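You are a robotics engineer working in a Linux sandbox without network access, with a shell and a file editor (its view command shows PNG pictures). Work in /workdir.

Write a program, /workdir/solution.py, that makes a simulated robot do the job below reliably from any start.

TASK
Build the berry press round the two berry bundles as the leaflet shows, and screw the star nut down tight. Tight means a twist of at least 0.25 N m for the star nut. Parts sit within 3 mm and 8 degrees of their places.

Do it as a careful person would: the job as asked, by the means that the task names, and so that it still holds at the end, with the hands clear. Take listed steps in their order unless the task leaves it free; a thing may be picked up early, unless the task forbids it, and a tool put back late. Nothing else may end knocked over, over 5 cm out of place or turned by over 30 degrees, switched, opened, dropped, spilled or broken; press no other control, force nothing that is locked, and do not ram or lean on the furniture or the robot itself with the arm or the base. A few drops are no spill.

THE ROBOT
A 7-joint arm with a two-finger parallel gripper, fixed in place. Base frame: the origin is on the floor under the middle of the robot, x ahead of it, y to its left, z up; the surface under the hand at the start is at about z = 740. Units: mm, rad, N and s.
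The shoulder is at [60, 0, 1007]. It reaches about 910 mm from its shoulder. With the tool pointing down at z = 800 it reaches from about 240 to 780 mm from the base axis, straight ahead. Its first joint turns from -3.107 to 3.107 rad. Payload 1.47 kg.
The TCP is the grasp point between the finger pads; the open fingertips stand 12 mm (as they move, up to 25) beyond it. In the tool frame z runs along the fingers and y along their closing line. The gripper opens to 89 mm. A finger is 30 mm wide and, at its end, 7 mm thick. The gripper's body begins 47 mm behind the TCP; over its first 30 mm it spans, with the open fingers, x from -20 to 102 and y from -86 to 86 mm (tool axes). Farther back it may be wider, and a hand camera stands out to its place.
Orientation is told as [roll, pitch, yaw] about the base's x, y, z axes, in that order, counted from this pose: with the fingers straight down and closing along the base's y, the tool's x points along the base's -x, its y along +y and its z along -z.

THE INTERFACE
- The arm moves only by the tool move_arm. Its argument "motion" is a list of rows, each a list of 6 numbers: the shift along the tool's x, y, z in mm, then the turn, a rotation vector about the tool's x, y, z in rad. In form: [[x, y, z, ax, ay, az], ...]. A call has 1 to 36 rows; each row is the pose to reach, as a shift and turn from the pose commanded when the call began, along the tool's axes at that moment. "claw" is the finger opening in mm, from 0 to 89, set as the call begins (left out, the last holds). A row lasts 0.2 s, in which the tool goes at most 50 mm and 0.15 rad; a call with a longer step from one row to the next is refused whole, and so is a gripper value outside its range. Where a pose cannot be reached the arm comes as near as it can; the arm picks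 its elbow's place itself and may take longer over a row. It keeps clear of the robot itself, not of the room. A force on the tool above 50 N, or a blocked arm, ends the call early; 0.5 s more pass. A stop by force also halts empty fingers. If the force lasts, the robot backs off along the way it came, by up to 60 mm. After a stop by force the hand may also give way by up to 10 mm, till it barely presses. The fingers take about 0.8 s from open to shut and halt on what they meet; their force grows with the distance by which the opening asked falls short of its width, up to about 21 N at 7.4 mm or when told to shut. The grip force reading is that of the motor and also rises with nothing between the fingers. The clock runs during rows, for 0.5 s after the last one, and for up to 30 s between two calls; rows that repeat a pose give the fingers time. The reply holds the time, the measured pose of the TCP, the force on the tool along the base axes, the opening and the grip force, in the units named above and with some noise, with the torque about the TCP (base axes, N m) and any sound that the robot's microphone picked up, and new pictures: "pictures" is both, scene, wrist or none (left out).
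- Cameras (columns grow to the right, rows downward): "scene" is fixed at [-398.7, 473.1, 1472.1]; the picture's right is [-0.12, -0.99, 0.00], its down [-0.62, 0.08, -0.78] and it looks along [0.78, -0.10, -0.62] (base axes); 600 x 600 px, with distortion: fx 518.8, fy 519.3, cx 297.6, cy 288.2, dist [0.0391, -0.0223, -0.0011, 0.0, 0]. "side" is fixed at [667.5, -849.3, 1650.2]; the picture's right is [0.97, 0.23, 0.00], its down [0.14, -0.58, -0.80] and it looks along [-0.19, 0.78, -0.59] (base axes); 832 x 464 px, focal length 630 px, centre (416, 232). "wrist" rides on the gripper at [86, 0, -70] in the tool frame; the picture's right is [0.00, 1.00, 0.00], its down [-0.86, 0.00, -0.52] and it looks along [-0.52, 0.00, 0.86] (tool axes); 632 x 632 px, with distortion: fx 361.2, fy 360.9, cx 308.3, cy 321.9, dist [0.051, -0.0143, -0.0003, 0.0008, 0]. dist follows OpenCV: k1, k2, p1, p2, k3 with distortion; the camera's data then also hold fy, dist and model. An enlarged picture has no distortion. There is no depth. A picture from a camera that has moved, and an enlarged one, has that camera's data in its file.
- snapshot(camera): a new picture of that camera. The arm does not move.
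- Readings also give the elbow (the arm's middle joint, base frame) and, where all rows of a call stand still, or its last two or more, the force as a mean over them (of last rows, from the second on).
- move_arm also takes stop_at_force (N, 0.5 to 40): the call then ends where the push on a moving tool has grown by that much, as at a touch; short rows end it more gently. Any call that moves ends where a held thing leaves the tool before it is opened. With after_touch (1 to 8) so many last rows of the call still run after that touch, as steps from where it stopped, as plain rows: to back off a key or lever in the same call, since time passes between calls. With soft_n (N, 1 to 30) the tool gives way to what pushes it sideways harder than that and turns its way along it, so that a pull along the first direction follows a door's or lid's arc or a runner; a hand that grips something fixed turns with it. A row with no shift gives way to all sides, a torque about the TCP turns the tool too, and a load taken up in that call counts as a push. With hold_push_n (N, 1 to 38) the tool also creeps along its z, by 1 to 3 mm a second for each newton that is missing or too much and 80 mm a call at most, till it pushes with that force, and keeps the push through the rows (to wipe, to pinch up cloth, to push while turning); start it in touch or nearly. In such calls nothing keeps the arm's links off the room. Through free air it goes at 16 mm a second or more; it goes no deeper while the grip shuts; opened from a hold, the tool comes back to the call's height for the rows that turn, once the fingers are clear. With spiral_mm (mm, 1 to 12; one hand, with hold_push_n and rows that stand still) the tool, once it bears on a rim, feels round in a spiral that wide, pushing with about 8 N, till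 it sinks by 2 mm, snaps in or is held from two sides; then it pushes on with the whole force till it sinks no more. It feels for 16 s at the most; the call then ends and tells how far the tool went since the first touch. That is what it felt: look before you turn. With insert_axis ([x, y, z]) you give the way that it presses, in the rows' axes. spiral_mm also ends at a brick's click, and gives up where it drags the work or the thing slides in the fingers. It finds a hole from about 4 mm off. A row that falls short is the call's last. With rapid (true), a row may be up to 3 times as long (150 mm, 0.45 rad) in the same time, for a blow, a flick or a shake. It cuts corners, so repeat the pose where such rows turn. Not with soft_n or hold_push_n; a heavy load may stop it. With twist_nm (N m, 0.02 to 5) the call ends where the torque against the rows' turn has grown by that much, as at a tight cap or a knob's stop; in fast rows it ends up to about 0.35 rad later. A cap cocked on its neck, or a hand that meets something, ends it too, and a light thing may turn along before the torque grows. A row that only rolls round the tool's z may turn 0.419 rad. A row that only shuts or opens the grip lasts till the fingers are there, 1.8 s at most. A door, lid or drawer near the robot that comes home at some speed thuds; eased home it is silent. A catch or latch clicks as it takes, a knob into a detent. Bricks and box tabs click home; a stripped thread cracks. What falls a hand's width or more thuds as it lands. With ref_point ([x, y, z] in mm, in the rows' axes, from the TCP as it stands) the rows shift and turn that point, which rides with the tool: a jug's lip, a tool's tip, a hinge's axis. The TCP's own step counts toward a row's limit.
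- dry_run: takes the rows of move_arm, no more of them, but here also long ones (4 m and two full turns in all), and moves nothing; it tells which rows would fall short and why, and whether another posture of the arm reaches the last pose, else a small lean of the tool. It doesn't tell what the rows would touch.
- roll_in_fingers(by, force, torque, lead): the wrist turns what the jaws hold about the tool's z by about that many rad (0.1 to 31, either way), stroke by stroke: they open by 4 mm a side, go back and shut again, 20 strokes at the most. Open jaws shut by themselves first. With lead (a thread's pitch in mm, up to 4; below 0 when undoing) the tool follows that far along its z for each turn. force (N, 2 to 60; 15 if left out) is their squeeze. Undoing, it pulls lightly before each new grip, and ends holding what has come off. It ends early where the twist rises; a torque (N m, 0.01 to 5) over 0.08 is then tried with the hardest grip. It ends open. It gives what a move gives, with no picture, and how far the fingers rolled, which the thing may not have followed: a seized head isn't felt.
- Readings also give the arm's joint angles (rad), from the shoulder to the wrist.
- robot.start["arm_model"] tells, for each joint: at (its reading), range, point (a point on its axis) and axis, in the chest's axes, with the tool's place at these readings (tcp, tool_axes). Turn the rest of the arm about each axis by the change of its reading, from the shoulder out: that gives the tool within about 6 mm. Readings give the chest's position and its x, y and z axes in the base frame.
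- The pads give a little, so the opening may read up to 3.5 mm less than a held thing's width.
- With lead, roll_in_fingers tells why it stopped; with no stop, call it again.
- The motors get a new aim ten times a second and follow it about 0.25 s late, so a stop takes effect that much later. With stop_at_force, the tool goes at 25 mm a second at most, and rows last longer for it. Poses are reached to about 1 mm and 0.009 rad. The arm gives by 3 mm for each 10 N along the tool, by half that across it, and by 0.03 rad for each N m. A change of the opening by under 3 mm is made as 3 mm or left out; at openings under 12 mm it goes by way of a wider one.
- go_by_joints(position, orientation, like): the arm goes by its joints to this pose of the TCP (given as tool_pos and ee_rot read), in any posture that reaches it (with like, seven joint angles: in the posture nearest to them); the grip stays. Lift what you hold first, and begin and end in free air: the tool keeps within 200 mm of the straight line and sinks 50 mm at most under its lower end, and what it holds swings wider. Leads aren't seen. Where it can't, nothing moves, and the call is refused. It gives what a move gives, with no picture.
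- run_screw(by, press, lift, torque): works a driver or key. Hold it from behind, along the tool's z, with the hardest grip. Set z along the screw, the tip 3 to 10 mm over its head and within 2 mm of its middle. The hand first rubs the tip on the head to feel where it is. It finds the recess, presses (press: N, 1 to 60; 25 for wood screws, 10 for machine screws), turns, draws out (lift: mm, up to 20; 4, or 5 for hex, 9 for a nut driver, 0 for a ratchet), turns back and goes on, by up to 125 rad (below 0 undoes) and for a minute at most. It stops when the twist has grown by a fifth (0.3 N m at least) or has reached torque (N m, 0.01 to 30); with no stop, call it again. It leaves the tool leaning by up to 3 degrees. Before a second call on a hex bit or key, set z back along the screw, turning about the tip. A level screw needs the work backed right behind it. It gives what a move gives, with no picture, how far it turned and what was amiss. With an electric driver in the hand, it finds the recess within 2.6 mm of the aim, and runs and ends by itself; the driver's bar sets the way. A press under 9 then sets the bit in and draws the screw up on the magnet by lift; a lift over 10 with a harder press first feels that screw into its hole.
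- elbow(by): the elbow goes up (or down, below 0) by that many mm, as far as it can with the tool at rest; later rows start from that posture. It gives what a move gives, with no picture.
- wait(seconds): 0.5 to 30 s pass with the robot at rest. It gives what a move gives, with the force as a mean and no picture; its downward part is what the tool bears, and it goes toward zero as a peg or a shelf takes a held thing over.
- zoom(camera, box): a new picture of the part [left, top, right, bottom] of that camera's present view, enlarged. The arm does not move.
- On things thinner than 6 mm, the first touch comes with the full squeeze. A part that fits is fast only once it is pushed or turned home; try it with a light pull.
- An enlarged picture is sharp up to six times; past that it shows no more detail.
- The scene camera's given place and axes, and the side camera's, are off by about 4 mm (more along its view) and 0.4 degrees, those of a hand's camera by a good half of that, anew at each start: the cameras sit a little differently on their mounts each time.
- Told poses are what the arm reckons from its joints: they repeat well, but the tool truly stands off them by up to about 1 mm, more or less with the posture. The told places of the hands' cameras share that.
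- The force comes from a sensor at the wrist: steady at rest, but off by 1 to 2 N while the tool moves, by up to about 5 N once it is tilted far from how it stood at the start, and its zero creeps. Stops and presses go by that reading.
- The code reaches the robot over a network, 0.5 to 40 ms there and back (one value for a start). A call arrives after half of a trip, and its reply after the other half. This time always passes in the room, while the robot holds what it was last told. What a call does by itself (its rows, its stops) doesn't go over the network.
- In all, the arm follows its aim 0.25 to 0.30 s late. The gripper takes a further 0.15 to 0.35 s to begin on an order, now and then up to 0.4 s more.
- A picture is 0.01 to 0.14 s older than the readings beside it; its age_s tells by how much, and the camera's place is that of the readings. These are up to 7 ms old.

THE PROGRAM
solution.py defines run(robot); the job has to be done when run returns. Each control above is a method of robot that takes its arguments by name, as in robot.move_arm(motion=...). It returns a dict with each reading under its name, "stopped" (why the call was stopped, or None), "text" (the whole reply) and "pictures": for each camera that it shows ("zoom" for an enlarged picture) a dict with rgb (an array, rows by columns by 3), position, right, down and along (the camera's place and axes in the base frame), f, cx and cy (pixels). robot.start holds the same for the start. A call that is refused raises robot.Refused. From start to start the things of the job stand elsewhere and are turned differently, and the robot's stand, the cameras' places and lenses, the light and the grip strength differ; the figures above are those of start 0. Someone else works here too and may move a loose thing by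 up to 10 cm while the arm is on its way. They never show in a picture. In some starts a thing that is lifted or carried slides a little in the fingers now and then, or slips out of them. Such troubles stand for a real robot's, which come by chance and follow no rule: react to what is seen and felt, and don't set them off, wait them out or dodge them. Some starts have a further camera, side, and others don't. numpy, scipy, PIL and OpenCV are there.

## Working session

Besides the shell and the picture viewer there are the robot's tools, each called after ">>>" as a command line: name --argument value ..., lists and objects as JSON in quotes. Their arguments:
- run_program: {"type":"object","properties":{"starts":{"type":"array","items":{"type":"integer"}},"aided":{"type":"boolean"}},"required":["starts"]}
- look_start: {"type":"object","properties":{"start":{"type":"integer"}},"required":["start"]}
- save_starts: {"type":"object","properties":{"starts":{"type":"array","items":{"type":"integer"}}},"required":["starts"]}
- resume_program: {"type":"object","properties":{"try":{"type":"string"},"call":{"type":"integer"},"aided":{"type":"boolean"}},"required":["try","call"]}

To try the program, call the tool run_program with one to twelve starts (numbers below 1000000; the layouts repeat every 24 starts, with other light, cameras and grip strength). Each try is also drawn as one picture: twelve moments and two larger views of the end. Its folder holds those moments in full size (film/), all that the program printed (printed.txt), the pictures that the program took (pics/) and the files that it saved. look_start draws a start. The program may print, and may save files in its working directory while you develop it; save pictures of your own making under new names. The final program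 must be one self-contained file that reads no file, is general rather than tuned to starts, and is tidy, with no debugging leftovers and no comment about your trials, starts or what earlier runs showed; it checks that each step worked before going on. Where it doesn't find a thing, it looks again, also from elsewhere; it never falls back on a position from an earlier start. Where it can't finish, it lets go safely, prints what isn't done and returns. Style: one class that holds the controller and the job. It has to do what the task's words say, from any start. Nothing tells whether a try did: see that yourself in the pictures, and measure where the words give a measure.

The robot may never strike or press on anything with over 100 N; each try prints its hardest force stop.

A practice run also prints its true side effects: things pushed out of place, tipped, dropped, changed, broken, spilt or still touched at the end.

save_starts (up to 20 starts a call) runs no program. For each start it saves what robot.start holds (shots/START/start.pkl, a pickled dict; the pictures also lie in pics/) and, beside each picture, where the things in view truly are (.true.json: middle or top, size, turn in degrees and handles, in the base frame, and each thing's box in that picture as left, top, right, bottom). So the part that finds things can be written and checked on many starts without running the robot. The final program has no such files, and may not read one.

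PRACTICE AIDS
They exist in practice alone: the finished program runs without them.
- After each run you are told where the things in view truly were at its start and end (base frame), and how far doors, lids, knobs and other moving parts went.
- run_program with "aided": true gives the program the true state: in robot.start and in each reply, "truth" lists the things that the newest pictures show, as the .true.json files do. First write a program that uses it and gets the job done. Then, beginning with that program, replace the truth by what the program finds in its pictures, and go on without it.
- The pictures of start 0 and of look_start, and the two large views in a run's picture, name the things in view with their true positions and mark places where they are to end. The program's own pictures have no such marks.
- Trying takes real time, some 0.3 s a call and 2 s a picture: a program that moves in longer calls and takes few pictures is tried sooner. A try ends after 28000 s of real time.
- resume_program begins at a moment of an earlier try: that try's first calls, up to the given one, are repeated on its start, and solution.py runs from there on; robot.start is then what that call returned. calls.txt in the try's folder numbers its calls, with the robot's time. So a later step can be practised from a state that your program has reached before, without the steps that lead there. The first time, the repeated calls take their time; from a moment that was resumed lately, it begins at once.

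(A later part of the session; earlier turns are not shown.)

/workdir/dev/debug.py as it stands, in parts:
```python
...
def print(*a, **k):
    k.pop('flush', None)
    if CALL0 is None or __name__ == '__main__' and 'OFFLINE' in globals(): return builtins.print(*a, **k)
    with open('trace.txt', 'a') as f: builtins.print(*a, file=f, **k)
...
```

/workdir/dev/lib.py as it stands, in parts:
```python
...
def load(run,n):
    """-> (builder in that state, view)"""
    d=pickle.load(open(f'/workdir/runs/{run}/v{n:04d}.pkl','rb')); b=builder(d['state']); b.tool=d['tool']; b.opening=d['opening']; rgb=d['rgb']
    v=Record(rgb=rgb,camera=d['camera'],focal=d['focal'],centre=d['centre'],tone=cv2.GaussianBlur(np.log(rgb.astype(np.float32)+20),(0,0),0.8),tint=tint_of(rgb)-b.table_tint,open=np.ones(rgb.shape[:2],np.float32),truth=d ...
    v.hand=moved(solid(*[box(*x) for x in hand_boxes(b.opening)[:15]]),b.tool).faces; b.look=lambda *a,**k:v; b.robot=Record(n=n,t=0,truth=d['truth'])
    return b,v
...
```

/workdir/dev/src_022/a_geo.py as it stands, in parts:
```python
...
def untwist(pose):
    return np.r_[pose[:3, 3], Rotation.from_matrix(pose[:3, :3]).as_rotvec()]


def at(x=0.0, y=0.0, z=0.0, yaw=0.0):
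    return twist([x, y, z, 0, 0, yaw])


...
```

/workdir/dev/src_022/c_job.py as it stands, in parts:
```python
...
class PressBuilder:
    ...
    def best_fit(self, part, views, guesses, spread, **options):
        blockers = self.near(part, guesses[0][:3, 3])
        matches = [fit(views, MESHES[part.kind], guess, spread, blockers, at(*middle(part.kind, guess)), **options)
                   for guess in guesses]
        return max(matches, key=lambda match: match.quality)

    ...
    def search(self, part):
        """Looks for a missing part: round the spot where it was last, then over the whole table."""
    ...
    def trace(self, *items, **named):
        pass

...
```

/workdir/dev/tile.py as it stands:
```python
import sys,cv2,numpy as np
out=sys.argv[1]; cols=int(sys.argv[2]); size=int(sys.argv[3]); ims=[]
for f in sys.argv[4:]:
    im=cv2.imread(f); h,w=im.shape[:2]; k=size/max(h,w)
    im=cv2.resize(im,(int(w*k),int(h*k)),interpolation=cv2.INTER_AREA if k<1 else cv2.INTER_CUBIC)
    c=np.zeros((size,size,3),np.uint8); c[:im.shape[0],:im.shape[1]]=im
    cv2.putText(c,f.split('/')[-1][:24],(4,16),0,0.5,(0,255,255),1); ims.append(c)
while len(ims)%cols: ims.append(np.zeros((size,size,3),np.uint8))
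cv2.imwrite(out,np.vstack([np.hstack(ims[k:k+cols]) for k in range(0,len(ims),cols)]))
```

```bash
cd /workdir; cat dev/debug.py | head -90; ls runs/022_start124 | head -30; ls runs/022_start124 | grep -c '^v'; df -h /workdir | tail -1
```

```text
import pickle, time, base64, traceback, builtins
def print(*a, **k):
    k.pop('flush', None)
    if CALL0 is None or __name__ == '__main__' and 'OFFLINE' in globals(): return builtins.print(*a, **k)
    with open('trace.txt', 'a') as f: builtins.print(*a, file=f, **k)
np.set_printoptions(suppress=True, linewidth=220, precision=2)
NAMES = {'berry bundle': 'bundle', 'oak stave': 'stave', 'black hoop': 'black hoop', 'rimmed top hoop': 'top hoop', 'pressing plate': 'plate', 'pressing block': 'block'}
def yaw_of(pose): return np.arctan2(pose[1, 0], pose[0, 0])
def short(v):
    if isinstance(v, (float, np.floating)): return f'{v:.2f}'
    if isinstance(v, np.ndarray) and v.shape == (6,): return '[%.1f %.1f %.1f | %.1f %.1f %.1f]' % (*v[:3], *np.degrees(v[3:]))
    if isinstance(v, np.ndarray) and v.shape == (4, 4): return '<%.0f %.0f %.0f y%.0f t%.0f>' % (*v[:3, 3], np.degrees(yaw_of(v)), np.degrees(np.arccos(np.clip(abs(v[2, 2]), 0, 1))))
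    if isinstance(v, (list, tuple, np.ndarray)): return '[' + ' '.join(short(x) for x in v) + ']'
    if isinstance(v, Record): return '{' + ' '.join(f'{k}={short(x)}' for k, x in vars(v).items() if x is not None and not (k == 'grip' and hasattr(v, 'drop')) and k not in ('turn',)) + '}'
    return str(v)
class Counted:
    def __init__(s, robot): s.r = robot; s.n = CALL0; s.start = robot.start; s.Refused = robot.Refused; s.truth = None; s.t = 0
    def __getattr__(s, name):
        def call(**kw):
            s.n += 1
            try: r = getattr(s.r, name)(**kw)
            except s.Refused as e: print(f'  #{s.n} REFUSED', name, str(e)[:200]); raise
            if r.get('truth'): s.truth = r['truth']
            s.t = r.get('time', s.t)
            if r.get('stopped'): print(f'  #{s.n} STOP', name, str(r['stopped'])[:150], r.get('ft_force'))
            for k in r:
                if 'sound' in k or 'hear' in k: print(f'  #{s.n} SOUND', r[k])
            if name == 'roll_in_fingers' and 'fingers rolled' not in r:
                print('KEYS', list(r)); r['fingers rolled'] = float(r['text'].split('fingers rolled:')[1].split()[0])
            return r
        return call
class Debug(PressBuilder):
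    shots = 0
    def view_of(self, picture):
        v = super().view_of(picture); v.rgb = picture['rgb']; return v
    def look(self, *a, **k):
        v = super().look(*a, **k); self.shots += 1; v.n = self.robot.n; v.tool = self.tool; v.opening = self.opening
        pickle.dump(dict(rgb=v.rgb, camera=v.camera, focal=v.focal, centre=v.centre, tool=self.tool, opening=self.opening, state=self.state(), truth=self.robot.truth), open(f'v{v.n:04d}.pkl', 'wb'))
        return v
    def state(self):
        keep = [(t, getattr(t, 'views', [])) for t in self.things]
        for t, _ in keep: t.views = []
        try: return self.state_()
        finally:
            for t, v in keep: t.views = v
    def state_(self):
        return pickle.dumps({k: v for k, v in vars(self).items() if k not in ('robot', 'reading', 'lens', 'tool', 'opening') and not callable(v)} | dict(lens_=(self.lens.focal, self.lens.centre)))
    def trace(self, tag, thing=None, view=None, pose=None, **named):
        line = f'#{self.robot.n} t{self.robot.t:.0f} {tag} {thing.kind if thing else ""} ' + ' '.join(f'{k}={short(v)}' for k, v in named.items())
        if view is not None and pose is not None:
            if tag in ('inspect', 'found', 'surveyed'): line += ' ' + short(pose)
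            if self.robot.truth and thing.kind in NAMES.values():
                mid = apply(pose, UP * MESHES[thing.kind].faces[:, :3, 2].max() / 2)
                c = [t for t in self.robot.truth if NAMES.get(t['name']) == thing.kind]
                if c:
                    t = min(c, key=lambda t: norm(mid - t['centre'])); line += f" | err {short(mid - t['centre'])} yaw {np.degrees(wrapped(2*(yaw_of(pose)-np.radians(t['yaw'])))/2 if thing.kind != 'bundle' else wrapped(yaw_of(pose)-np.radians(t['yaw']))):.0f} tilt {t['tilt']}/{np.degrees(np.arccos(np.clip(pose[2, 2], -1, 1))):.0f}"
            im = getattr(view, 'im', None)
            if im is None: im = view.im = np.ascontiguousarray(view.rgb[:, :, ::-1]); cv2.putText(im, f'{view.n} {tag}', (4, 18), 0, .6, (0, 255, 255), 2)
            P, _ = visible_edges(moved(MESHES[thing.kind], pose), view.camera[:3, 3], np.concatenate([view.hand, self.near(thing, pose[:3, 3])]), 1.5)
            for u, w in project(view, P): cv2.circle(im, (int(round(np.clip(u, -9, 999))), int(round(np.clip(w, -9, 999)))), 1 if tag != 'base' else 0, (0, 255, 0) if tag != 'base' else (255, 255, 0), -1)
            cv2.imwrite(f'o{view.n:04d}.jpg', im)
        print(line, flush=True)
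    def fit_next(self, kind):
        open(f's{self.robot.n:04d}.pkl', 'wb').write(self.state()); print(f'== #{self.robot.n} {kind} cpu {time.process_time():.0f}')
        return super().fit_next(kind)
def run(robot):
    r = Counted(robot)
    if STATE:
        b = Debug.__new__(Debug); d = pickle.loads(base64.b64decode(STATE)); f, c = d.pop('lens_'); vars(b).update(d); b.robot = r
        b.lens = Record(focal=f, centre=c, tone=np.zeros((632, 632, 3))); b.note(robot.start)
    else:
        b = Debug(r)
    try: main(b); builtins.print('DONE')
    except Exception as e: print(traceback.format_exc()); builtins.print('FAILED', repr(e))
    open('s_end.pkl', 'wb').write(b.state())
calls.txt
film
film.png
o0046.jpg
o0061.jpg
o0065.jpg
o0069.jpg
o0075.jpg
o0079.jpg
o0085.jpg
o0088.jpg
o0091.jpg
o0095.jpg
o0100.jpg
o0107.jpg
o0110.jpg
o0114.jpg
o0121.jpg
o0125.jpg
o0131.jpg
o0134.jpg
o0138.jpg
o0142.jpg
o0147.jpg
o0150.jpg
o0155.jpg
o0159.jpg
o0163.jpg
o0167.jpg
o0172.jpg
138
/dev/vda        252G   19G   63G  23% /
```

```bash
cd /workdir; cat > dev/k45.py <<'E'
exec(open('/workdir/dev/lib.py').read())
import re
for f in sorted(sum((glob.glob(f'/workdir/runs/{p}*/trace.txt') for p in sys.argv[1:]),[])):
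    run=f.split('/')[-2]
    for l in open(f):
        m=re.match(r'#(\d+) t\d+ seated (black hoop|top hoop|block) quality.*yaw (-?\d+) tilt',l)
        if not m: continue
        b,v=load(run,int(m.group(1))); kind=m.group(2)
        part=[t for t in b.things if t.kind==kind][0]
        home=part.pose; t0=time.time()
        out=[]
        for yaw in (0,0.1,-0.1,0.2,-0.2,0.3,-0.3):
            mt=b.best_fit(part,[v],[home@at(yaw=yaw)],[0.7,0.7,2,0.02,0.02,0.08])
            out.append((round(mt.quality,3),round(np.degrees(untwist(inv(home)@mt.pose)[5]),1)))
        print(run,kind,'truth',m.group(3),'best',max(out),'first',out[0],f'{time.time()-t0:.1f}s',flush=True)
E
python dev/k45.py 022 017
```

```text
017_start11 black hoop truth 1 best (np.float32(0.769), np.float64(-0.3)) first (np.float32(0.769), np.float64(-0.3)) 0.7s
017_start11 top hoop truth -0 best (np.float32(0.972), np.float64(-0.4)) first (np.float32(0.972), np.float64(-0.4)) 1.1s
017_start11 block truth -0 best (np.float32(0.953), np.float64(0.6)) first (np.float32(0.953), np.float64(0.6)) 0.3s
017_start16 black hoop truth -0 best (np.float32(0.896), np.float64(-0.2)) first (np.float32(0.896), np.float64(-0.2)) 0.7s
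017_start16 top hoop truth -0 best (np.float32(0.965), np.float64(-0.0)) first (np.float32(0.965), np.float64(-0.0)) 1.0s
017_start16 block truth 0 best (np.float32(0.965), np.float64(0.5)) first (np.float32(0.965), np.float64(0.5)) 0.3s
017_start17 black hoop truth -0 best (np.float32(0.905), np.float64(-0.3)) first (np.float32(0.905), np.float64(-0.3)) 0.8s
017_start17 top hoop truth 0 best (np.float32(0.962), np.float64(0.2)) first (np.float32(0.962), np.float64(0.2)) 1.1s
017_start17 block truth -0 best (np.float32(0.964), np.float64(-0.2)) first (np.float32(0.964), np.float64(-0.2)) 0.3s
017_start18 black hoop truth -0 best (np.float32(0.919), np.float64(-0.1)) first (np.float32(0.919), np.float64(-0.1)) 0.6s
017_start18 top hoop truth -0 best (np.float32(0.957), np.float64(0.0)) first (np.float32(0.957), np.float64(0.0)) 0.9s
017_start18 block truth 0 best (np.float32(0.964), np.float64(0.4)) first (np.float32(0.964), np.float64(0.3)) 0.4s
017_start19 black hoop truth -0 best (np.float32(0.907), np.float64(-0.1)) first (np.float32(0.907), np.float64(-0.1)) 0.5s
017_start19 top hoop truth -1 best (np.float32(0.961), np.float64(0.4)) first (np.float32(0.961), np.float64(0.4)) 1.0s
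017_start19 block truth -1 best (np.float32(0.947), np.float64(0.5)) first (np.float32(0.947), np.float64(0.5)) 0.2s
017_start2 black hoop truth -0 best (np.float32(0.925), np.float64(-0.1)) first (np.float32(0.925), np.float64(-0.1)) 0.7s
017_start2 top hoop truth 0 best (np.float32(0.961), np.float64(0.2)) first (np.float32(0.961), np.float64(0.2)) 0.8s
017_start2 block truth -0 best (np.float32(0.965), np.float64(0.9)) first (np.float32(0.965), np.float64(0.8)) 0.2s
017_start20 black hoop truth -1 best (np.float32(0.882), np.float64(-0.1)) first (np.float32(0.882), np.float64(-0.1)) 0.4s
017_start20 top hoop truth -0 best (np.float32(0.911), np.float64(0.3)) first (np.float32(0.911), np.float64(0.3)) 0.8s
017_start20 block truth 0 best (np.float32(0.959), np.float64(-0.5)) first (np.float32(0.959), np.float64(-0.6)) 0.2s
017_start21 black hoop truth -0 best (np.float32(0.874), np.float64(-0.2)) first (np.float32(0.874), np.float64(-0.2)) 0.5s
017_start21 top hoop truth -0 best (np.float32(0.954), np.float64(0.0)) first (np.float32(0.954), np.float64(0.0)) 0.9s
017_start21 block truth -0 best (np.float32(0.963), np.float64(-0.2)) first (np.float32(0.962), np.float64(-0.4)) 0.2s
017_start22 black hoop truth 0 best (np.float32(0.92), np.float64(-0.8)) first (np.float32(0.92), np.float64(-0.8)) 0.7s
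017_start22 top hoop truth 0 best (np.float32(0.967), np.float64(-0.6)) first (np.float32(0.967), np.float64(-0.6)) 0.8s
017_start22 block truth -0 best (np.float32(0.966), np.float64(-0.3)) first (np.float32(0.966), np.float64(-0.3)) 0.2s
017_start23 black hoop truth -0 best (np.float32(0.918), np.float64(-0.4)) first (np.float32(0.918), np.float64(-0.4)) 0.7s
017_start23 top hoop truth -0 best (np.float32(0.954), np.float64(0.6)) first (np.float32(0.954), np.float64(0.6)) 1.0s
017_start23 block truth -0 best (np.float32(0.964), np.float64(0.2)) first (np.float32(0.964), np.float64(0.2)) 0.2s
017_start3 black hoop truth -0 best (np.float32(0.924), np.float64(-0.0)) first (np.float32(0.924), np.float64(-0.0)) 0.5s
017_start3 top hoop truth 0 best (np.float32(0.983), np.float64(0.3)) first (np.float32(0.983), np.float64(0.3)) 0.8s
017_start3 block truth -0 best (np.float32(0.966), np.float64(0.0)) first (np.float32(0.966), np.float64(-0.1)) 0.2s
017_start6 black hoop truth 0 best (np.float32(0.931), np.float64(0.1)) first (np.float32(0.931), np.float64(0.1)) 0.8s
017_start6 top hoop truth 0 best (np.float32(0.954), np.float64(-0.5)) first (np.float32(0.954), np.float64(-0.5)) 1.2s
017_start6 block truth 0 best (np.float32(0.966), np.float64(-0.7)) first (np.float32(0.965), np.float64(-0.7)) 0.3s
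022_start124 black hoop truth -0 best (np.float32(0.925), np.float64(0.6)) first (np.float32(0.925), np.float64(0.6)) 0.5s
022_start124 top hoop truth -9 best (np.float32(0.942), np.float64(10.0)) first (np.float32(0.871), np.float64(1.0)) 1.1s
022_start124 block truth -0 best (np.float32(0.953), np.float64(0.0)) first (np.float32(0.952), np.float64(-0.0)) 0.2s
022_start125 black hoop truth -0 best (np.float32(0.91), np.float64(-0.4)) first (np.float32(0.91), np.float64(-0.4)) 0.6s
022_start125 top hoop truth -0 best (np.float32(0.961), np.float64(-0.1)) first (np.float32(0.961), np.float64(-0.1)) 1.3s
022_start125 block truth 1 best (np.float32(0.965), np.float64(-0.3)) first (np.float32(0.965), np.float64(-0.3)) 0.2s
022_start126 black hoop truth 1 best (np.float32(0.833), np.float64(-0.1)) first (np.float32(0.833), np.float64(-0.1)) 0.7s
022_start127 black hoop truth 0 best (np.float32(0.903), np.float64(0.2)) first (np.float32(0.903), np.float64(0.2)) 0.6s
022_start127 top hoop truth 15 best (np.float32(0.943), np.float64(-14.0)) first (np.float32(0.907), np.float64(1.2)) 1.0s
022_start127 block truth 0 best (np.float32(0.955), np.float64(-1.0)) first (np.float32(0.955), np.float64(-1.0)) 0.2s
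022_start128 black hoop truth 0 best (np.float32(0.946), np.float64(0.9)) first (np.float32(0.946), np.float64(0.9)) 0.6s
022_start128 top hoop truth 1 best (np.float32(0.958), np.float64(0.4)) first (np.float32(0.958), np.float64(0.4)) 1.0s
022_start129 black hoop truth -0 best (np.float32(0.819), np.float64(0.0)) first (np.float32(0.819), np.float64(0.0)) 0.7s
022_start129 top hoop truth 15 best (np.float32(0.928), np.float64(-14.4)) first (np.float32(0.878), np.float64(0.5)) 1.0s
022_start129 block truth -0 best (np.float32(0.961), np.float64(-0.1)) first (np.float32(0.961), np.float64(-0.1)) 0.2s
022_start130 black hoop truth 0 best (np.float32(0.92), np.float64(-0.1)) first (np.float32(0.92), np.float64(-0.1)) 0.5s
022_start130 top hoop truth 10 best (np.float32(0.967), np.float64(-9.2)) first (np.float32(0.908), np.float64(1.1)) 0.9s
022_start130 block truth 0 best (np.float32(0.953), np.float64(0.2)) first (np.float32(0.947), np.float64(0.1)) 0.3s
022_start131 black hoop truth -0 best (np.float32(0.929), np.float64(0.0)) first (np.float32(0.929), np.float64(0.0)) 0.7s
022_start131 top hoop truth -0 best (np.float32(0.968), np.float64(-0.0)) first (np.float32(0.968), np.float64(-0.0)) 1.1s
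022_start131 block truth -0 best (np.float32(0.96), np.float64(-0.9)) first (np.float32(0.96), np.float64(-0.9)) 0.2s
022_start132 black hoop truth -1 best (np.float32(0.912), np.float64(0.5)) first (np.float32(0.912), np.float64(0.5)) 0.5s
022_start132 top hoop truth 6 best (np.float32(0.963), np.float64(-7.6)) first (np.float32(0.881), np.float64(-0.9)) 1.0s
022_start132 block truth 0 best (np.float32(0.953), np.float64(0.3)) first (np.float32(0.953), np.float64(0.2)) 0.2s
022_start133 black hoop truth 1 best (np.float32(0.902), np.float64(0.2)) first (np.float32(0.902), np.float64(0.2)) 0.6s
022_start133 top hoop truth 12 best (np.float32(0.956), np.float64(-9.1)) first (np.float32(0.89), np.float64(2.2)) 1.1s
022_start133 block truth -0 best (np.float32(0.961), np.float64(0.4)) first (np.float32(0.96), np.float64(0.4)) 0.3s
022_start134 black hoop truth -0 best (np.float32(0.906), np.float64(-0.3)) first (np.float32(0.906), np.float64(-0.3)) 0.6s
022_start134 top hoop truth 12 best (np.float32(0.948), np.float64(-10.0)) first (np.float32(0.868), np.float64(1.7)) 1.1s
022_start134 block truth 0 best (np.float32(0.957), np.float64(-0.0)) first (np.float32(0.957), np.float64(-0.1)) 0.3s
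022_start135 black hoop truth 0 best (np.float32(0.93), np.float64(-0.2)) first (np.float32(0.93), np.float64(-0.2)) 0.5s
022_start135 top hoop truth 0 best (np.float32(0.974), np.float64(-0.1)) first (np.float32(0.974), np.float64(-0.1)) 1.0s
022_start135 block truth -0 best (np.float32(0.964), np.float64(-0.4)) first (np.float32(0.964), np.float64(-0.4)) 0.3s
```

```bash
cd /workdir; sed -n '/== #5[2-9].* plate/,$p' runs/022_start128/trace.txt | cut -c1-260 | head -40; tail -25 runs/022_start128/calls.txt | cut -c1-220
```

```text
== #525 plate cpu 304
#528 t966 inspect plate quality=0.94 share=0.94 <862 110 740 y-18 t0> | err [-0.28 0.13 0.15] yaw 50 tilt 0/0
#528 t966 plan plate plan=[<2 0 44 y180 t22> 34 base 0.50 1.28]
#532 t983 confirm plate quality=0.97 mean=0.95 | err [-0.21 0.04 0.09] yaw 80 tilt 0/0
#536 t987 confirm plate quality=0.97 mean=0.95 | err [-0.19 -0.05 0.33] yaw 80 tilt 0/0
#537 t989 gripped plate width=34 opening=33.60 force=27.50
#541 t995 held plate quality=0.94 slid=[-0.4 1.0 0.1 | -0.1 0.2 0.0] | err [0.13 0.60 -0.59] yaw 76 tilt 0/0
#541 t995 base base quality=0.69 off=[0.2 -0.1 -0.2 | -0.0 -0.0 -0.0]
  #544 DROP plate <516 305 867 y-135 t0> from base <0 0 126 y180 t0>
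  #545 STOP move_arm test drop [-0.2, -0.2, 0.4]
#545 t1004 lowered plate left=[0.03 -0.02 32.03] force=[-0.20 -0.20 0.40]
  #546 STOP move_arm stopped in row 1: the force on the tool changed by as much as was asked; the commanded pose now lies on the row's line, as far along as the tool got [-0.1, 0.1, 0.2]
Not finished: the plate is not to be found. Still to do: plate, block, nut, tightening the nut.
Traceback (most recent call last):
  File "solution.py", line 1745, in run
    try: main(b); builtins.print('DONE')
         ~~~~^^^
  File "solution.py", line 1804, in main
    try: b.build()
         ~~~~~~~^^
  File "solution.py", line 1640, in build
    self.fit_next(kind)
    ~~~~~~~~~~~~~^^^^^^
  File "solution.py", line 1737, in fit_next
    return super().fit_next(kind)
           ~~~~~~~~~~~~~~~~^^^^^^
  File "solution.py", line 1611, in fit_next
    self.locate(part)
    ~~~~~~~~~~~^^^^^^
  File "solution.py", line 1562, in locate
    raise RuntimeError(f'the {part.kind} is not to be found')
RuntimeError: the plate is not to be found

524 962.4 s wait
525 962.4 s zoom
526 964.8 s go_by_joints
527 965.8 s wait
528 965.8 s zoom
529 980.4 s go_by_joints
530 981.6 s move_arm
531 982.6 s wait
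532 982.6 s zoom
533 983.6 s move_arm
534 986.0 s move_arm
535 987.0 s wait
536 987.0 s zoom
537 988.8 s move_arm
538 990.8 s move_arm
539 993.7 s go_by_joints
540 994.7 s wait
541 994.7 s zoom
542 997.0 s move_arm
543 1000.9 s move_arm
544 1002.2 s move_arm
545 1003.6 s move_arm
546 1004.7 s move_arm
547 1010.4 s move_arm
548 1013.4 s move_arm
```

```bash
cd /workdir; sed -n '/== #4.* top hoop/,$p' runs/022_start126/trace.txt | cut -c1-220 | head -70
```

```text
== #403 top hoop cpu 237
#408 t775 inspect top hoop quality=0.75 share=0.97 <688 194 740 y42 t0> | err [0.05 1.64 0.82] yaw -0 tilt 0/0
#408 t775 plan top hoop plan=[<-29 47 32 y-148 t0> 15.80 base 8.10 5.89]
#411 t778 confirm top hoop quality=0.92 mean=0.84 | err [0.04 1.66 0.51] yaw -0 tilt 0/0
#415 t783 confirm top hoop quality=0.89 mean=0.86 | err [0.01 1.66 0.62] yaw -0 tilt 0/0
#416 t785 gripped top hoop width=15.80 opening=15.10 force=23.60
  #421 DROP top hoop <598 235 926 y-88 t0> from base <9 -57 186 y-132 t0>
  #422 STOP move_arm test drop [0.8, 0.9, 0.7]
#434 t821 found top hoop quality=0.84 share=0.94 <753 171 758 y66 t1> | err [120.14 -40.40 -180.97] yaw 2 tilt 0/179
#437 t854 inspect top hoop quality=0.88 share=0.95 <753 170 757 y66 t1> | err [119.94 -40.59 -181.16] yaw 2 tilt 0/179
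#437 t854 plan top hoop plan=[<-36 -53 -16 y-16 t52> 4.89 None 0.00 3.62]
#441 t891 confirm top hoop quality=0.92 mean=0.89 | err [120.00 -40.75 -180.96] yaw 2 tilt 0/179
#445 t895 confirm top hoop quality=0.92 mean=0.89 | err [120.14 -40.85 -181.00] yaw 2 tilt 0/180
#446 t897 gripped top hoop width=4.89 opening=2.30 force=20.90
#451 t904 inspect top hoop quality=0.86 share=0.90 <752 159 758 y56 t0> | err [0.04 0.79 1.04] yaw 1 tilt 180/180
#451 t904 plan top hoop plan=[<-36 -53 -16 y-16 t52> 4.89 None 0.00 4.74]
#454 t937 confirm top hoop quality=0.81 mean=0.82 | err [-0.02 0.83 0.46] yaw 0 tilt 180/179
#458 t941 confirm top hoop quality=0.94 mean=0.86 | err [-0.07 0.81 0.52] yaw 0 tilt 180/179
#459 t943 gripped top hoop width=4.89 opening=2.30 force=20.60
#464 t950 inspect top hoop quality=0.83 share=0.91 <749 147 758 y46 t1> | err [-0.15 1.34 1.09] yaw 2 tilt 180/179
#464 t950 plan top hoop plan=[<-36 -53 -16 y-16 t52> 4.89 None 0.00 5.79]
#467 t983 confirm top hoop quality=0.89 mean=0.86 | err [-0.17 1.21 0.89] yaw 0 tilt 180/180
#471 t988 confirm top hoop quality=0.95 mean=0.90 | err [-0.20 1.10 0.84] yaw 0 tilt 180/180
#472 t989 gripped top hoop width=4.89 opening=2.30 force=21.10
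#477 t996 inspect top hoop quality=0.90 share=0.95 <744 137 757 y32 t0> | err [0.42 1.72 0.90] yaw -1 tilt 180/180
#477 t996 plan top hoop plan=[<-36 -53 -16 y-16 t52> 4.89 None 0.00 7.01]
#480 t1029 confirm top hoop quality=0.82 mean=0.85 | err [0.43 1.79 0.50] yaw -0 tilt 180/179
#484 t1034 confirm top hoop quality=0.94 mean=0.87 | err [0.48 1.78 0.65] yaw 0 tilt 180/179
#485 t1035 gripped top hoop width=4.89 opening=2.30 force=20.80
#490 t1042 inspect top hoop quality=0.83 share=0.92 <737 128 757 y21 t1> | err [0.45 1.14 0.96] yaw -1 tilt 180/179
#490 t1042 plan top hoop plan=[<-32 -52 -14 y148 t0> 4.89 None 0.00 0.13]
#493 t1078 confirm top hoop quality=0.94 mean=0.92 | err [0.34 0.93 0.78] yaw 0 tilt 180/180
#497 t1083 confirm top hoop quality=0.93 mean=0.92 | err [0.34 0.85 0.57] yaw 0 tilt 180/180
#498 t1085 gripped top hoop width=4.89 opening=4.90 force=22.60
#506 t1111 held top hoop quality=0.93 slid=[0.3 0.0 -0.2 | -2.2 0.4 0.6] | err [-0.89 0.36 0.74] yaw -0 tilt 177/177
#508 t1115 lowered top hoop left=[0.46 0.00 0.29] force=[0.10 0.00 -1.50]
#513 t1121 inspect top hoop quality=0.90 share=0.95 <392 591 757 y60 t0> | err [-1.34 0.58 0.62] yaw 0 tilt 180/180
#513 t1121 plan top hoop plan=[<32 -52 -14 y-148 t0> 4.89 None 0.00 0.07]
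#516 t1154 confirm top hoop quality=0.90 mean=0.90 | err [-1.20 0.54 0.32] yaw 0 tilt 180/180
#520 t1159 confirm top hoop quality=0.91 mean=0.90 | err [-1.22 0.52 0.58] yaw 0 tilt 180/180
#521 t1160 gripped top hoop width=4.89 opening=4.90 force=23.10
#525 t1164 held top hoop quality=0.95 slid=[-0.7 0.1 -0.1 | -1.7 -0.2 -0.2] | err [-0.58 0.60 -0.03] yaw -1 tilt 178/178
#527 t1168 lowered top hoop left=[0.27 -0.17 -0.03] force=[-0.30 -0.10 -0.80]
#532 t1174 inspect top hoop quality=0.87 share=0.96 <391 590 757 y-120 t0> | err [-0.64 0.69 -0.27] yaw -1 tilt 180/180
#532 t1174 plan top hoop plan=[<-17 -59 -14 y-16 t0> 4.89 None 0.00 0.07]
#535 t1206 confirm top hoop quality=0.90 mean=0.88 | err [-0.75 0.53 -0.11] yaw -0 tilt 180/180
#539 t1211 confirm top hoop quality=0.91 mean=0.89 | err [-0.73 0.53 -0.19] yaw 0 tilt 180/180
#540 t1213 gripped top hoop width=4.89 opening=4.90 force=23.10
#544 t1217 held top hoop quality=0.93 slid=[-0.2 0.2 -0.0 | 2.2 -0.2 0.4] | err [-0.29 0.68 0.50] yaw -0 tilt 178/178
#546 t1222 lowered top hoop left=[0.04 0.21 0.15] force=[0.00 0.40 -1.00]
#551 t1227 inspect top hoop quality=0.87 share=0.97 <391 590 757 y60 t0> | err [-0.71 0.19 0.70] yaw 0 tilt 180/180
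#551 t1227 plan top hoop plan=[<32 -52 -14 y-148 t0> 4.89 None 0.00 0.07]
#554 t1262 confirm top hoop quality=0.92 mean=0.89 | err [-0.67 0.18 0.86] yaw 0 tilt 180/180
#558 t1266 confirm top hoop quality=0.92 mean=0.90 | err [-0.70 0.20 0.66] yaw 0 tilt 180/180
#559 t1268 gripped top hoop width=4.89 opening=4.90 force=23.30
#563 t1273 held top hoop quality=0.95 slid=[-0.5 0.0 -0.5 | -2.7 -0.4 -0.3] | err [-1.09 0.32 0.86] yaw -1 tilt 177/177
#565 t1277 lowered top hoop left=[0.05 0.49 0.45] force=[0.40 0.10 -2.10]
#570 t1284 inspect top hoop quality=0.88 share=0.96 <392 590 757 y61 t0> | err [-0.70 1.22 0.80] yaw -0 tilt 180/180
#570 t1284 plan top hoop plan=[<32 -52 -14 y-148 t0> 4.89 None 0.00 0.07]
#573 t1319 confirm top hoop quality=0.90 mean=0.89 | err [-0.69 1.07 0.62] yaw -0 tilt 180/180
#577 t1324 confirm top hoop quality=0.90 mean=0.89 | err [-0.70 1.04 0.78] yaw -0 tilt 180/180
#578 t1325 gripped top hoop width=4.89 opening=4.90 force=23.00
#582 t1330 held top hoop quality=0.94 slid=[-0.2 -0.6 0.5 | -2.1 -0.4 -0.2] | err [-1.12 0.79 0.32] yaw 0 tilt 178/178
#584 t1334 lowered top hoop left=[0.10 -0.23 0.36] force=[-0.30 0.00 -2.30]
#589 t1339 inspect top hoop quality=0.88 share=0.96 <392 589 757 y-121 t0> | err [-0.45 0.35 0.74] yaw -1 tilt 180/180
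#589 t1339 plan top hoop plan=[<0 -61 -14 y0 t0> 4.89 None 0.00 0.08]
#592 t1372 confirm top hoop quality=0.90 mean=0.89 | err [-0.52 0.32 0.61] yaw -0 tilt 180/180
#596 t1376 confirm top hoop quality=0.91 mean=0.90 | err [-0.55 0.31 0.73] yaw -0 tilt 180/180
#597 t1377 gripped top hoop width=4.89 opening=4.90 force=22.60
#601 t1382 held top hoop quality=0.92 slid=[0.1 0.1 0.2 | 2.3 -0.2 0.0] | err [-0.65 0.03 -0.20] yaw 0 tilt 178/178
```

```bash
cd /workdir; grep -h "gripped" runs/01[0-9]*/trace.txt runs/02*/trace.txt | awk '{ $1="";$2=""; print }' | sed 's/force=.*//' | python3 -c "
import sys,re,collections
D=collections.defaultdict(list)
for l in sys.stdin:
    m=re.search(r'gripped (.*) width=([\d.]+) opening=(-?[\d.]+)',l)
    D[(m.group(1),round(float(m.group(2))))].append(float(m.group(3)))
for k,v in sorted(D.items()): print(k,len(v),sorted(v)[:6],sorted(v)[-3:])
"; grep -h "seated top hoop" runs/01[0-9]*/trace.txt runs/02[01]*/trace.txt | grep -o "yaw -\?[0-9]* " | sort | uniq -c; grep -h "found top hoop" runs/0*/trace.txt | grep -o "quality=0.[6-9].*" | cut -c1-150
```

```text
     16 yaw -0 
      5 yaw -1 
      1 yaw -38 
     23 yaw 0 
      2 yaw 1 
quality=0.75 share=0.90 <726 90 739 y-47 t1> | err [0.24 0.65 -0.71] yaw 1 tilt 0/1
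quality=0.75 share=0.91 <726 89 738 y132 t1> | err [0.13 0.03 -1.43] yaw -0 tilt 0/1
quality=0.75 share=0.92 <725 89 739 y-49 t1> | err [0.22 1.10 -0.99] yaw 0 tilt 0/1
quality=0.76 share=0.91 <725 89 739 y-49 t0> | err [0.13 0.96 -0.93] yaw 0 tilt 0/0
quality=0.73 share=0.92 <725 90 738 y132 t1> | err [0.34 0.19 -1.00] yaw -0 tilt 0/1
quality=0.74 share=0.91 <725 90 738 y-49 t1> | err [0.18 -0.37 -1.05] yaw -1 tilt 0/1
quality=0.70 share=0.91 <725 90 739 y-48 t1> | err [0.19 -0.08 -0.89] yaw 0 tilt 0/1
quality=0.74 share=0.91 <725 90 739 y-48 t0> | err [0.38 0.40 -0.98] yaw -0 tilt 0/0
quality=0.73 share=0.91 <725 90 738 y133 t2> | err [0.20 0.15 -1.29] yaw 1 tilt 0/2
quality=0.77 share=0.92 <725 90 738 y132 t0> | err [0.35 0.40 -1.09] yaw 0 tilt 0/0
quality=0.69 share=0.91 <725 91 739 y-47 t1> | err [0.25 0.84 -0.97] yaw 0 tilt 0/1
quality=0.69 share=0.91 <726 91 739 y133 t1> | err [0.62 0.75 -0.89] yaw 0 tilt 0/1
quality=0.72 share=0.93 <726 91 738 y-47 t0> | err [0.66 0.32 -1.50] yaw 0 tilt 0/0
quality=0.76 share=0.92 <725 91 738 y-47 t1> | err [0.32 -0.24 -1.26] yaw 0 tilt 0/1
quality=0.68 share=0.89 <725 90 739 y133 t1> | err [0.28 0.31 -0.71] yaw 0 tilt 0/1
quality=0.71 share=0.91 <725 91 739 y133 t1> | err [0.38 0.75 -0.80] yaw 0 tilt 0/1
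quality=0.71 share=0.91 <725 91 738 y-47 t1> | err [0.22 -0.20 -1.06] yaw 0 tilt 0/1
quality=0.76 share=0.91 <725 91 739 y133 t1> | err [0.50 0.12 -0.73] yaw 0 tilt 0/1
quality=0.72 share=0.92 <725 91 739 y-46 t1> | err [0.40 0.27 -0.98] yaw 1 tilt 0/1
quality=0.72 share=0.90 <726 92 739 y-46 t0> | err [0.62 0.64 -0.60] yaw 1 tilt 0/0
quality=0.71 share=0.91 <725 91 739 y133 t1> | err [0.24 -0.15 -0.99] yaw 0 tilt 0/1
quality=0.65 share=0.91 <732 216 739 y27 t0> | err [-0.02 -0.39 -0.33] yaw 1 tilt 0/0
quality=0.69 share=0.92 <707 200 738 y-118 t1> | err [-0.25 0.20 -1.20] yaw 0 tilt 0/1
quality=0.71 share=0.92 <688 193 738 y-139 t0> | err [0.14 0.97 -1.28] yaw -1 tilt 0/0
quality=0.76 share=0.89 <688 194 739 y41 t1> | err [0.38 0.32 -0.17] yaw 0 tilt 0/1
quality=0.75 share=0.90 <754 190 739 y-140 t1> | err [0.19 1.06 -0.47] yaw -0 tilt 0/1
quality=0.80 share=0.92 <721 157 739 y54 t0> | err [-0.67 0.70 -0.32] yaw -0 tilt 0/0
quality=0.83 share=0.93 <642 282 739 y-7 t0> | err [3.24 31.26 -0.74] yaw -0 tilt 0/0
quality=0.84 share=0.89 <816 167 739 y61 t0> | err [0.66 0.63 -0.01] yaw 0 tilt 0/0
quality=0.87 share=0.93 <748 319 757 y-70 t0> | err [-0.07 -0.67 0.60] yaw 0 tilt 180/180
quality=0.76 share=0.91 <679 -208 739 y-151 t0> | err [-0.36 -0.18 -0.14] yaw 0 tilt 0/0
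quality=0.79 share=0.86 <723 104 740 y108 t0> | err [0.36 0.68 0.08] yaw 1 tilt 0/0
quality=0.75 share=0.89 <726 248 739 y-41 t0> | err [-0.87 0.13 -0.40] yaw -0 tilt 0/0
quality=0.76 share=0.93 <616 279 739 y43 t0> | err [-0.60 -0.31 -0.54] yaw 1 tilt 0/0
quality=0.79 share=0.90 <620 279 739 y46 t0> | err [-1.43 -0.15 -0.41] yaw 1 tilt 0/0
quality=0.77 share=0.88 <363 599 740 y154 t0> | err [-475.97 293.72 0.52] yaw -2 tilt 0/0
quality=0.81 share=0.89 <670 161 740 y103 t0> | err [-0.04 0.48 0.12] yaw 2 tilt 0/0
quality=0.84 share=0.88 <709 265 739 y112 t0> | err [4.87 -2.56 -0.31] yaw 9 tilt 0/0
quality=0.77 share=0.87 <732 214 739 y-138 t0> | err [-0.49 -0.55 -0.18] yaw -1 tilt 0/0
quality=0.76 share=0.88 <692 203 739 y83 t0> | err [0.28 -1.02 -0.32] yaw 1 tilt 0/0
quality=0.79 share=0.87 <693 203 740 y83 t0> | err [-0.60 -1.03 0.26] yaw 0 tilt 0/0
quality=0.79 share=0.91 <602 295 740 y61 t0> | err [0.29 -0.54 0.02] yaw 1 tilt 0/0
quality=0.81 share=0.82 <892 95 739 y52 t0> | err [0.57 -0.37 -0.12] yaw 0 tilt 0/0
quality=0.84 share=0.94 <753 171 758 y66 t1> | err [120.14 -40.40 -180.97] yaw 2 tilt 0/179
quality=0.79 share=0.95 <689 224 740 y68 t0> | err [-0.25 0.31 0.10] yaw -0 tilt 0/0
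quality=0.74 share=0.93 <745 112 739 y38 t0> | err [0.80 0.62 -0.44] yaw 1 tilt 0/0
quality=0.82 share=0.85 <753 70 739 y146 t0> | err [0.63 -0.25 -0.67] yaw 0 tilt 0/0
quality=0.87 share=0.73 <635 -64 837 y68 t48> | err [-0.44 0.60 -0.21] yaw -0 tilt 48/48Traceback (most recent call last):
  File "<string>", line 6, in <module>
    D[(m.group(1),round(float(m.group(2))))].append(float(m.group(3)))
       ^^^^^^^
AttributeError: 'NoneType' object has no attribute 'group'
```

```bash
cd /workdir; grep -h "gripped" runs/01[0-9]*/trace.txt runs/02*/trace.txt | python3 -c "
import sys,re,collections
D=collections.defaultdict(list)
for l in sys.stdin:
    m=re.search(r'gripped (.*) width=([\d.]+) opening=(-?[\d.]+) force=([\d.]+)',l)
    if m: D[(m.group(1),round(float(m.group(2))))].append(float(m.group(3)))
for k,v in sorted(D.items()): print(k,len(v),sorted(v)[:6],sorted(v)[-3:])
"; grep -l "found top hoop.*<748 319 757" runs/*/trace.txt; f=$(grep -l "found top hoop.*<748 319 757" runs/*/trace.txt); grep -A32 "found top hoop.*<748 319 757" $f | cut -c1-200
```

```text
('black hoop', 5) 16 [4.3, 4.4, 4.4, 4.4, 4.4, 4.8] [4.8, 4.9, 5.0]
('black hoop', 16) 84 [15.8, 15.8, 15.9, 15.9, 15.9, 15.9] [16.1, 16.1, 16.1]
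('block', 28) 39 [27.9, 27.9, 27.9, 27.9, 27.9, 28.0] [28.1, 28.1, 28.2]
('block', 70) 28 [69.8, 69.8, 69.9, 69.9, 69.9, 69.9] [70.0, 70.0, 70.1]
('bundle', 29) 23 [29.9, 29.9, 29.9, 30.0, 30.0, 30.0] [30.3, 30.4, 30.8]
('bundle', 30) 4 [30.0, 30.0, 30.4, 31.3] [30.0, 30.4, 31.3]
('bundle', 55) 5 [56.8, 57.2, 57.3, 57.3, 57.6] [57.3, 57.3, 57.6]
('bundle', 56) 191 [55.9, 55.9, 55.9, 55.9, 55.9, 55.9] [56.6, 56.6, 56.8]
('bundle', 72) 1 [72.0] [72.0]
('nut', 19) 1 [18.0] [18.0]
('nut', 43) 93 [43.0, 43.0, 43.0, 43.0, 43.0, 43.0] [43.3, 43.3, 43.3]
('nut', 48) 6 [48.0, 48.1, 48.1, 48.1, 48.1, 48.1] [48.1, 48.1, 48.1]
('plate', 34) 78 [32.8, 32.8, 32.8, 32.8, 32.8, 32.8] [34.1, 34.1, 34.1]
('stave', 12) 686 [11.8, 11.8, 11.8, 11.8, 11.8, 11.8] [12.2, 12.2, 12.2]
('stave', 24) 86 [23.9, 23.9, 23.9, 23.9, 23.9, 23.9] [24.2, 24.2, 24.2]
('top hoop', 5) 13 [2.3, 2.3, 2.3, 2.3, 4.9, 4.9] [4.9, 4.9, 4.9]
('top hoop', 14) 1 [14.4] [14.4]
('top hoop', 16) 127 [14.4, 14.5, 14.7, 14.8, 14.8, 15.0] [16.0, 16.0, 16.0]
runs/019_start109/trace.txt
#538 t966 found top hoop quality=0.87 share=0.93 <748 319 757 y-70 t0> | err [-0.07 -0.67 0.60] yaw 0 tilt 180/180
#541 t985 inspect top hoop quality=0.89 share=0.96 <748 319 757 y-70 t0> | err [-0.24 -0.67 0.17] yaw 0 tilt 180/180
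#541 t985 plan top hoop plan=None
#544 t988 inspect top hoop quality=0.89 share=0.95 <748 319 757 y-70 t0> | err [-0.24 -0.59 0.17] yaw 0 tilt 180/180
#544 t988 plan top hoop plan=None
  #544 FAIL the top hoop cannot be gripped
Traceback (most recent call last):
  File "solution.py", line 1586, in run
    try: main(b); builtins.print('DONE')
         ~~~~^^^
  File "solution.py", line 1645, in main
    b.build()
    ~~~~~~~^^
  File "solution.py", line 1484, in build
    self.fit_next(kind)
    ~~~~~~~~~~~~~^^^^^^
  File "solution.py", line 1634, in tolerant
    try: fit_next(kind)
         ~~~~~~~~^^^^^^
  File "solution.py", line 1578, in fit_next
    return super().fit_next(kind)
           ~~~~~~~~~~~~~~~~^^^^^^
  File "solution.py", line 1469, in fit_next
    if self.attempt(part, place):
       ~~~~~~~~~~~~^^^^^^^^^^^^^
  File "solution.py", line 1437, in attempt
    raise RuntimeError(f'the {part.kind} cannot be gripped')
RuntimeError: the top hoop cannot be gripped
```

```bash
cd /workdir; python dev/tile.py dev/t.png 3 500 runs/022_start126/o0441.jpg runs/022_start126/o0445.jpg runs/022_start126/o0451.jpg runs/022_start126/o0458.jpg runs/022_start126/o0464.jpg runs/022_start126/o0471.jpg; sed -n 440,452p runs/022_start126/calls.txt
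```

```text
440 890.7 s wait
441 890.7 s zoom
442 892.0 s move_arm
443 894.4 s move_arm
444 895.4 s wait
445 895.4 s zoom
446 897.3 s move_arm
447 898.4 s move_arm
448 900.4 s move_arm
449 902.7 s go_by_joints
450 903.7 s wait
451 903.7 s zoom
452 935.7 s go_by_joints
```

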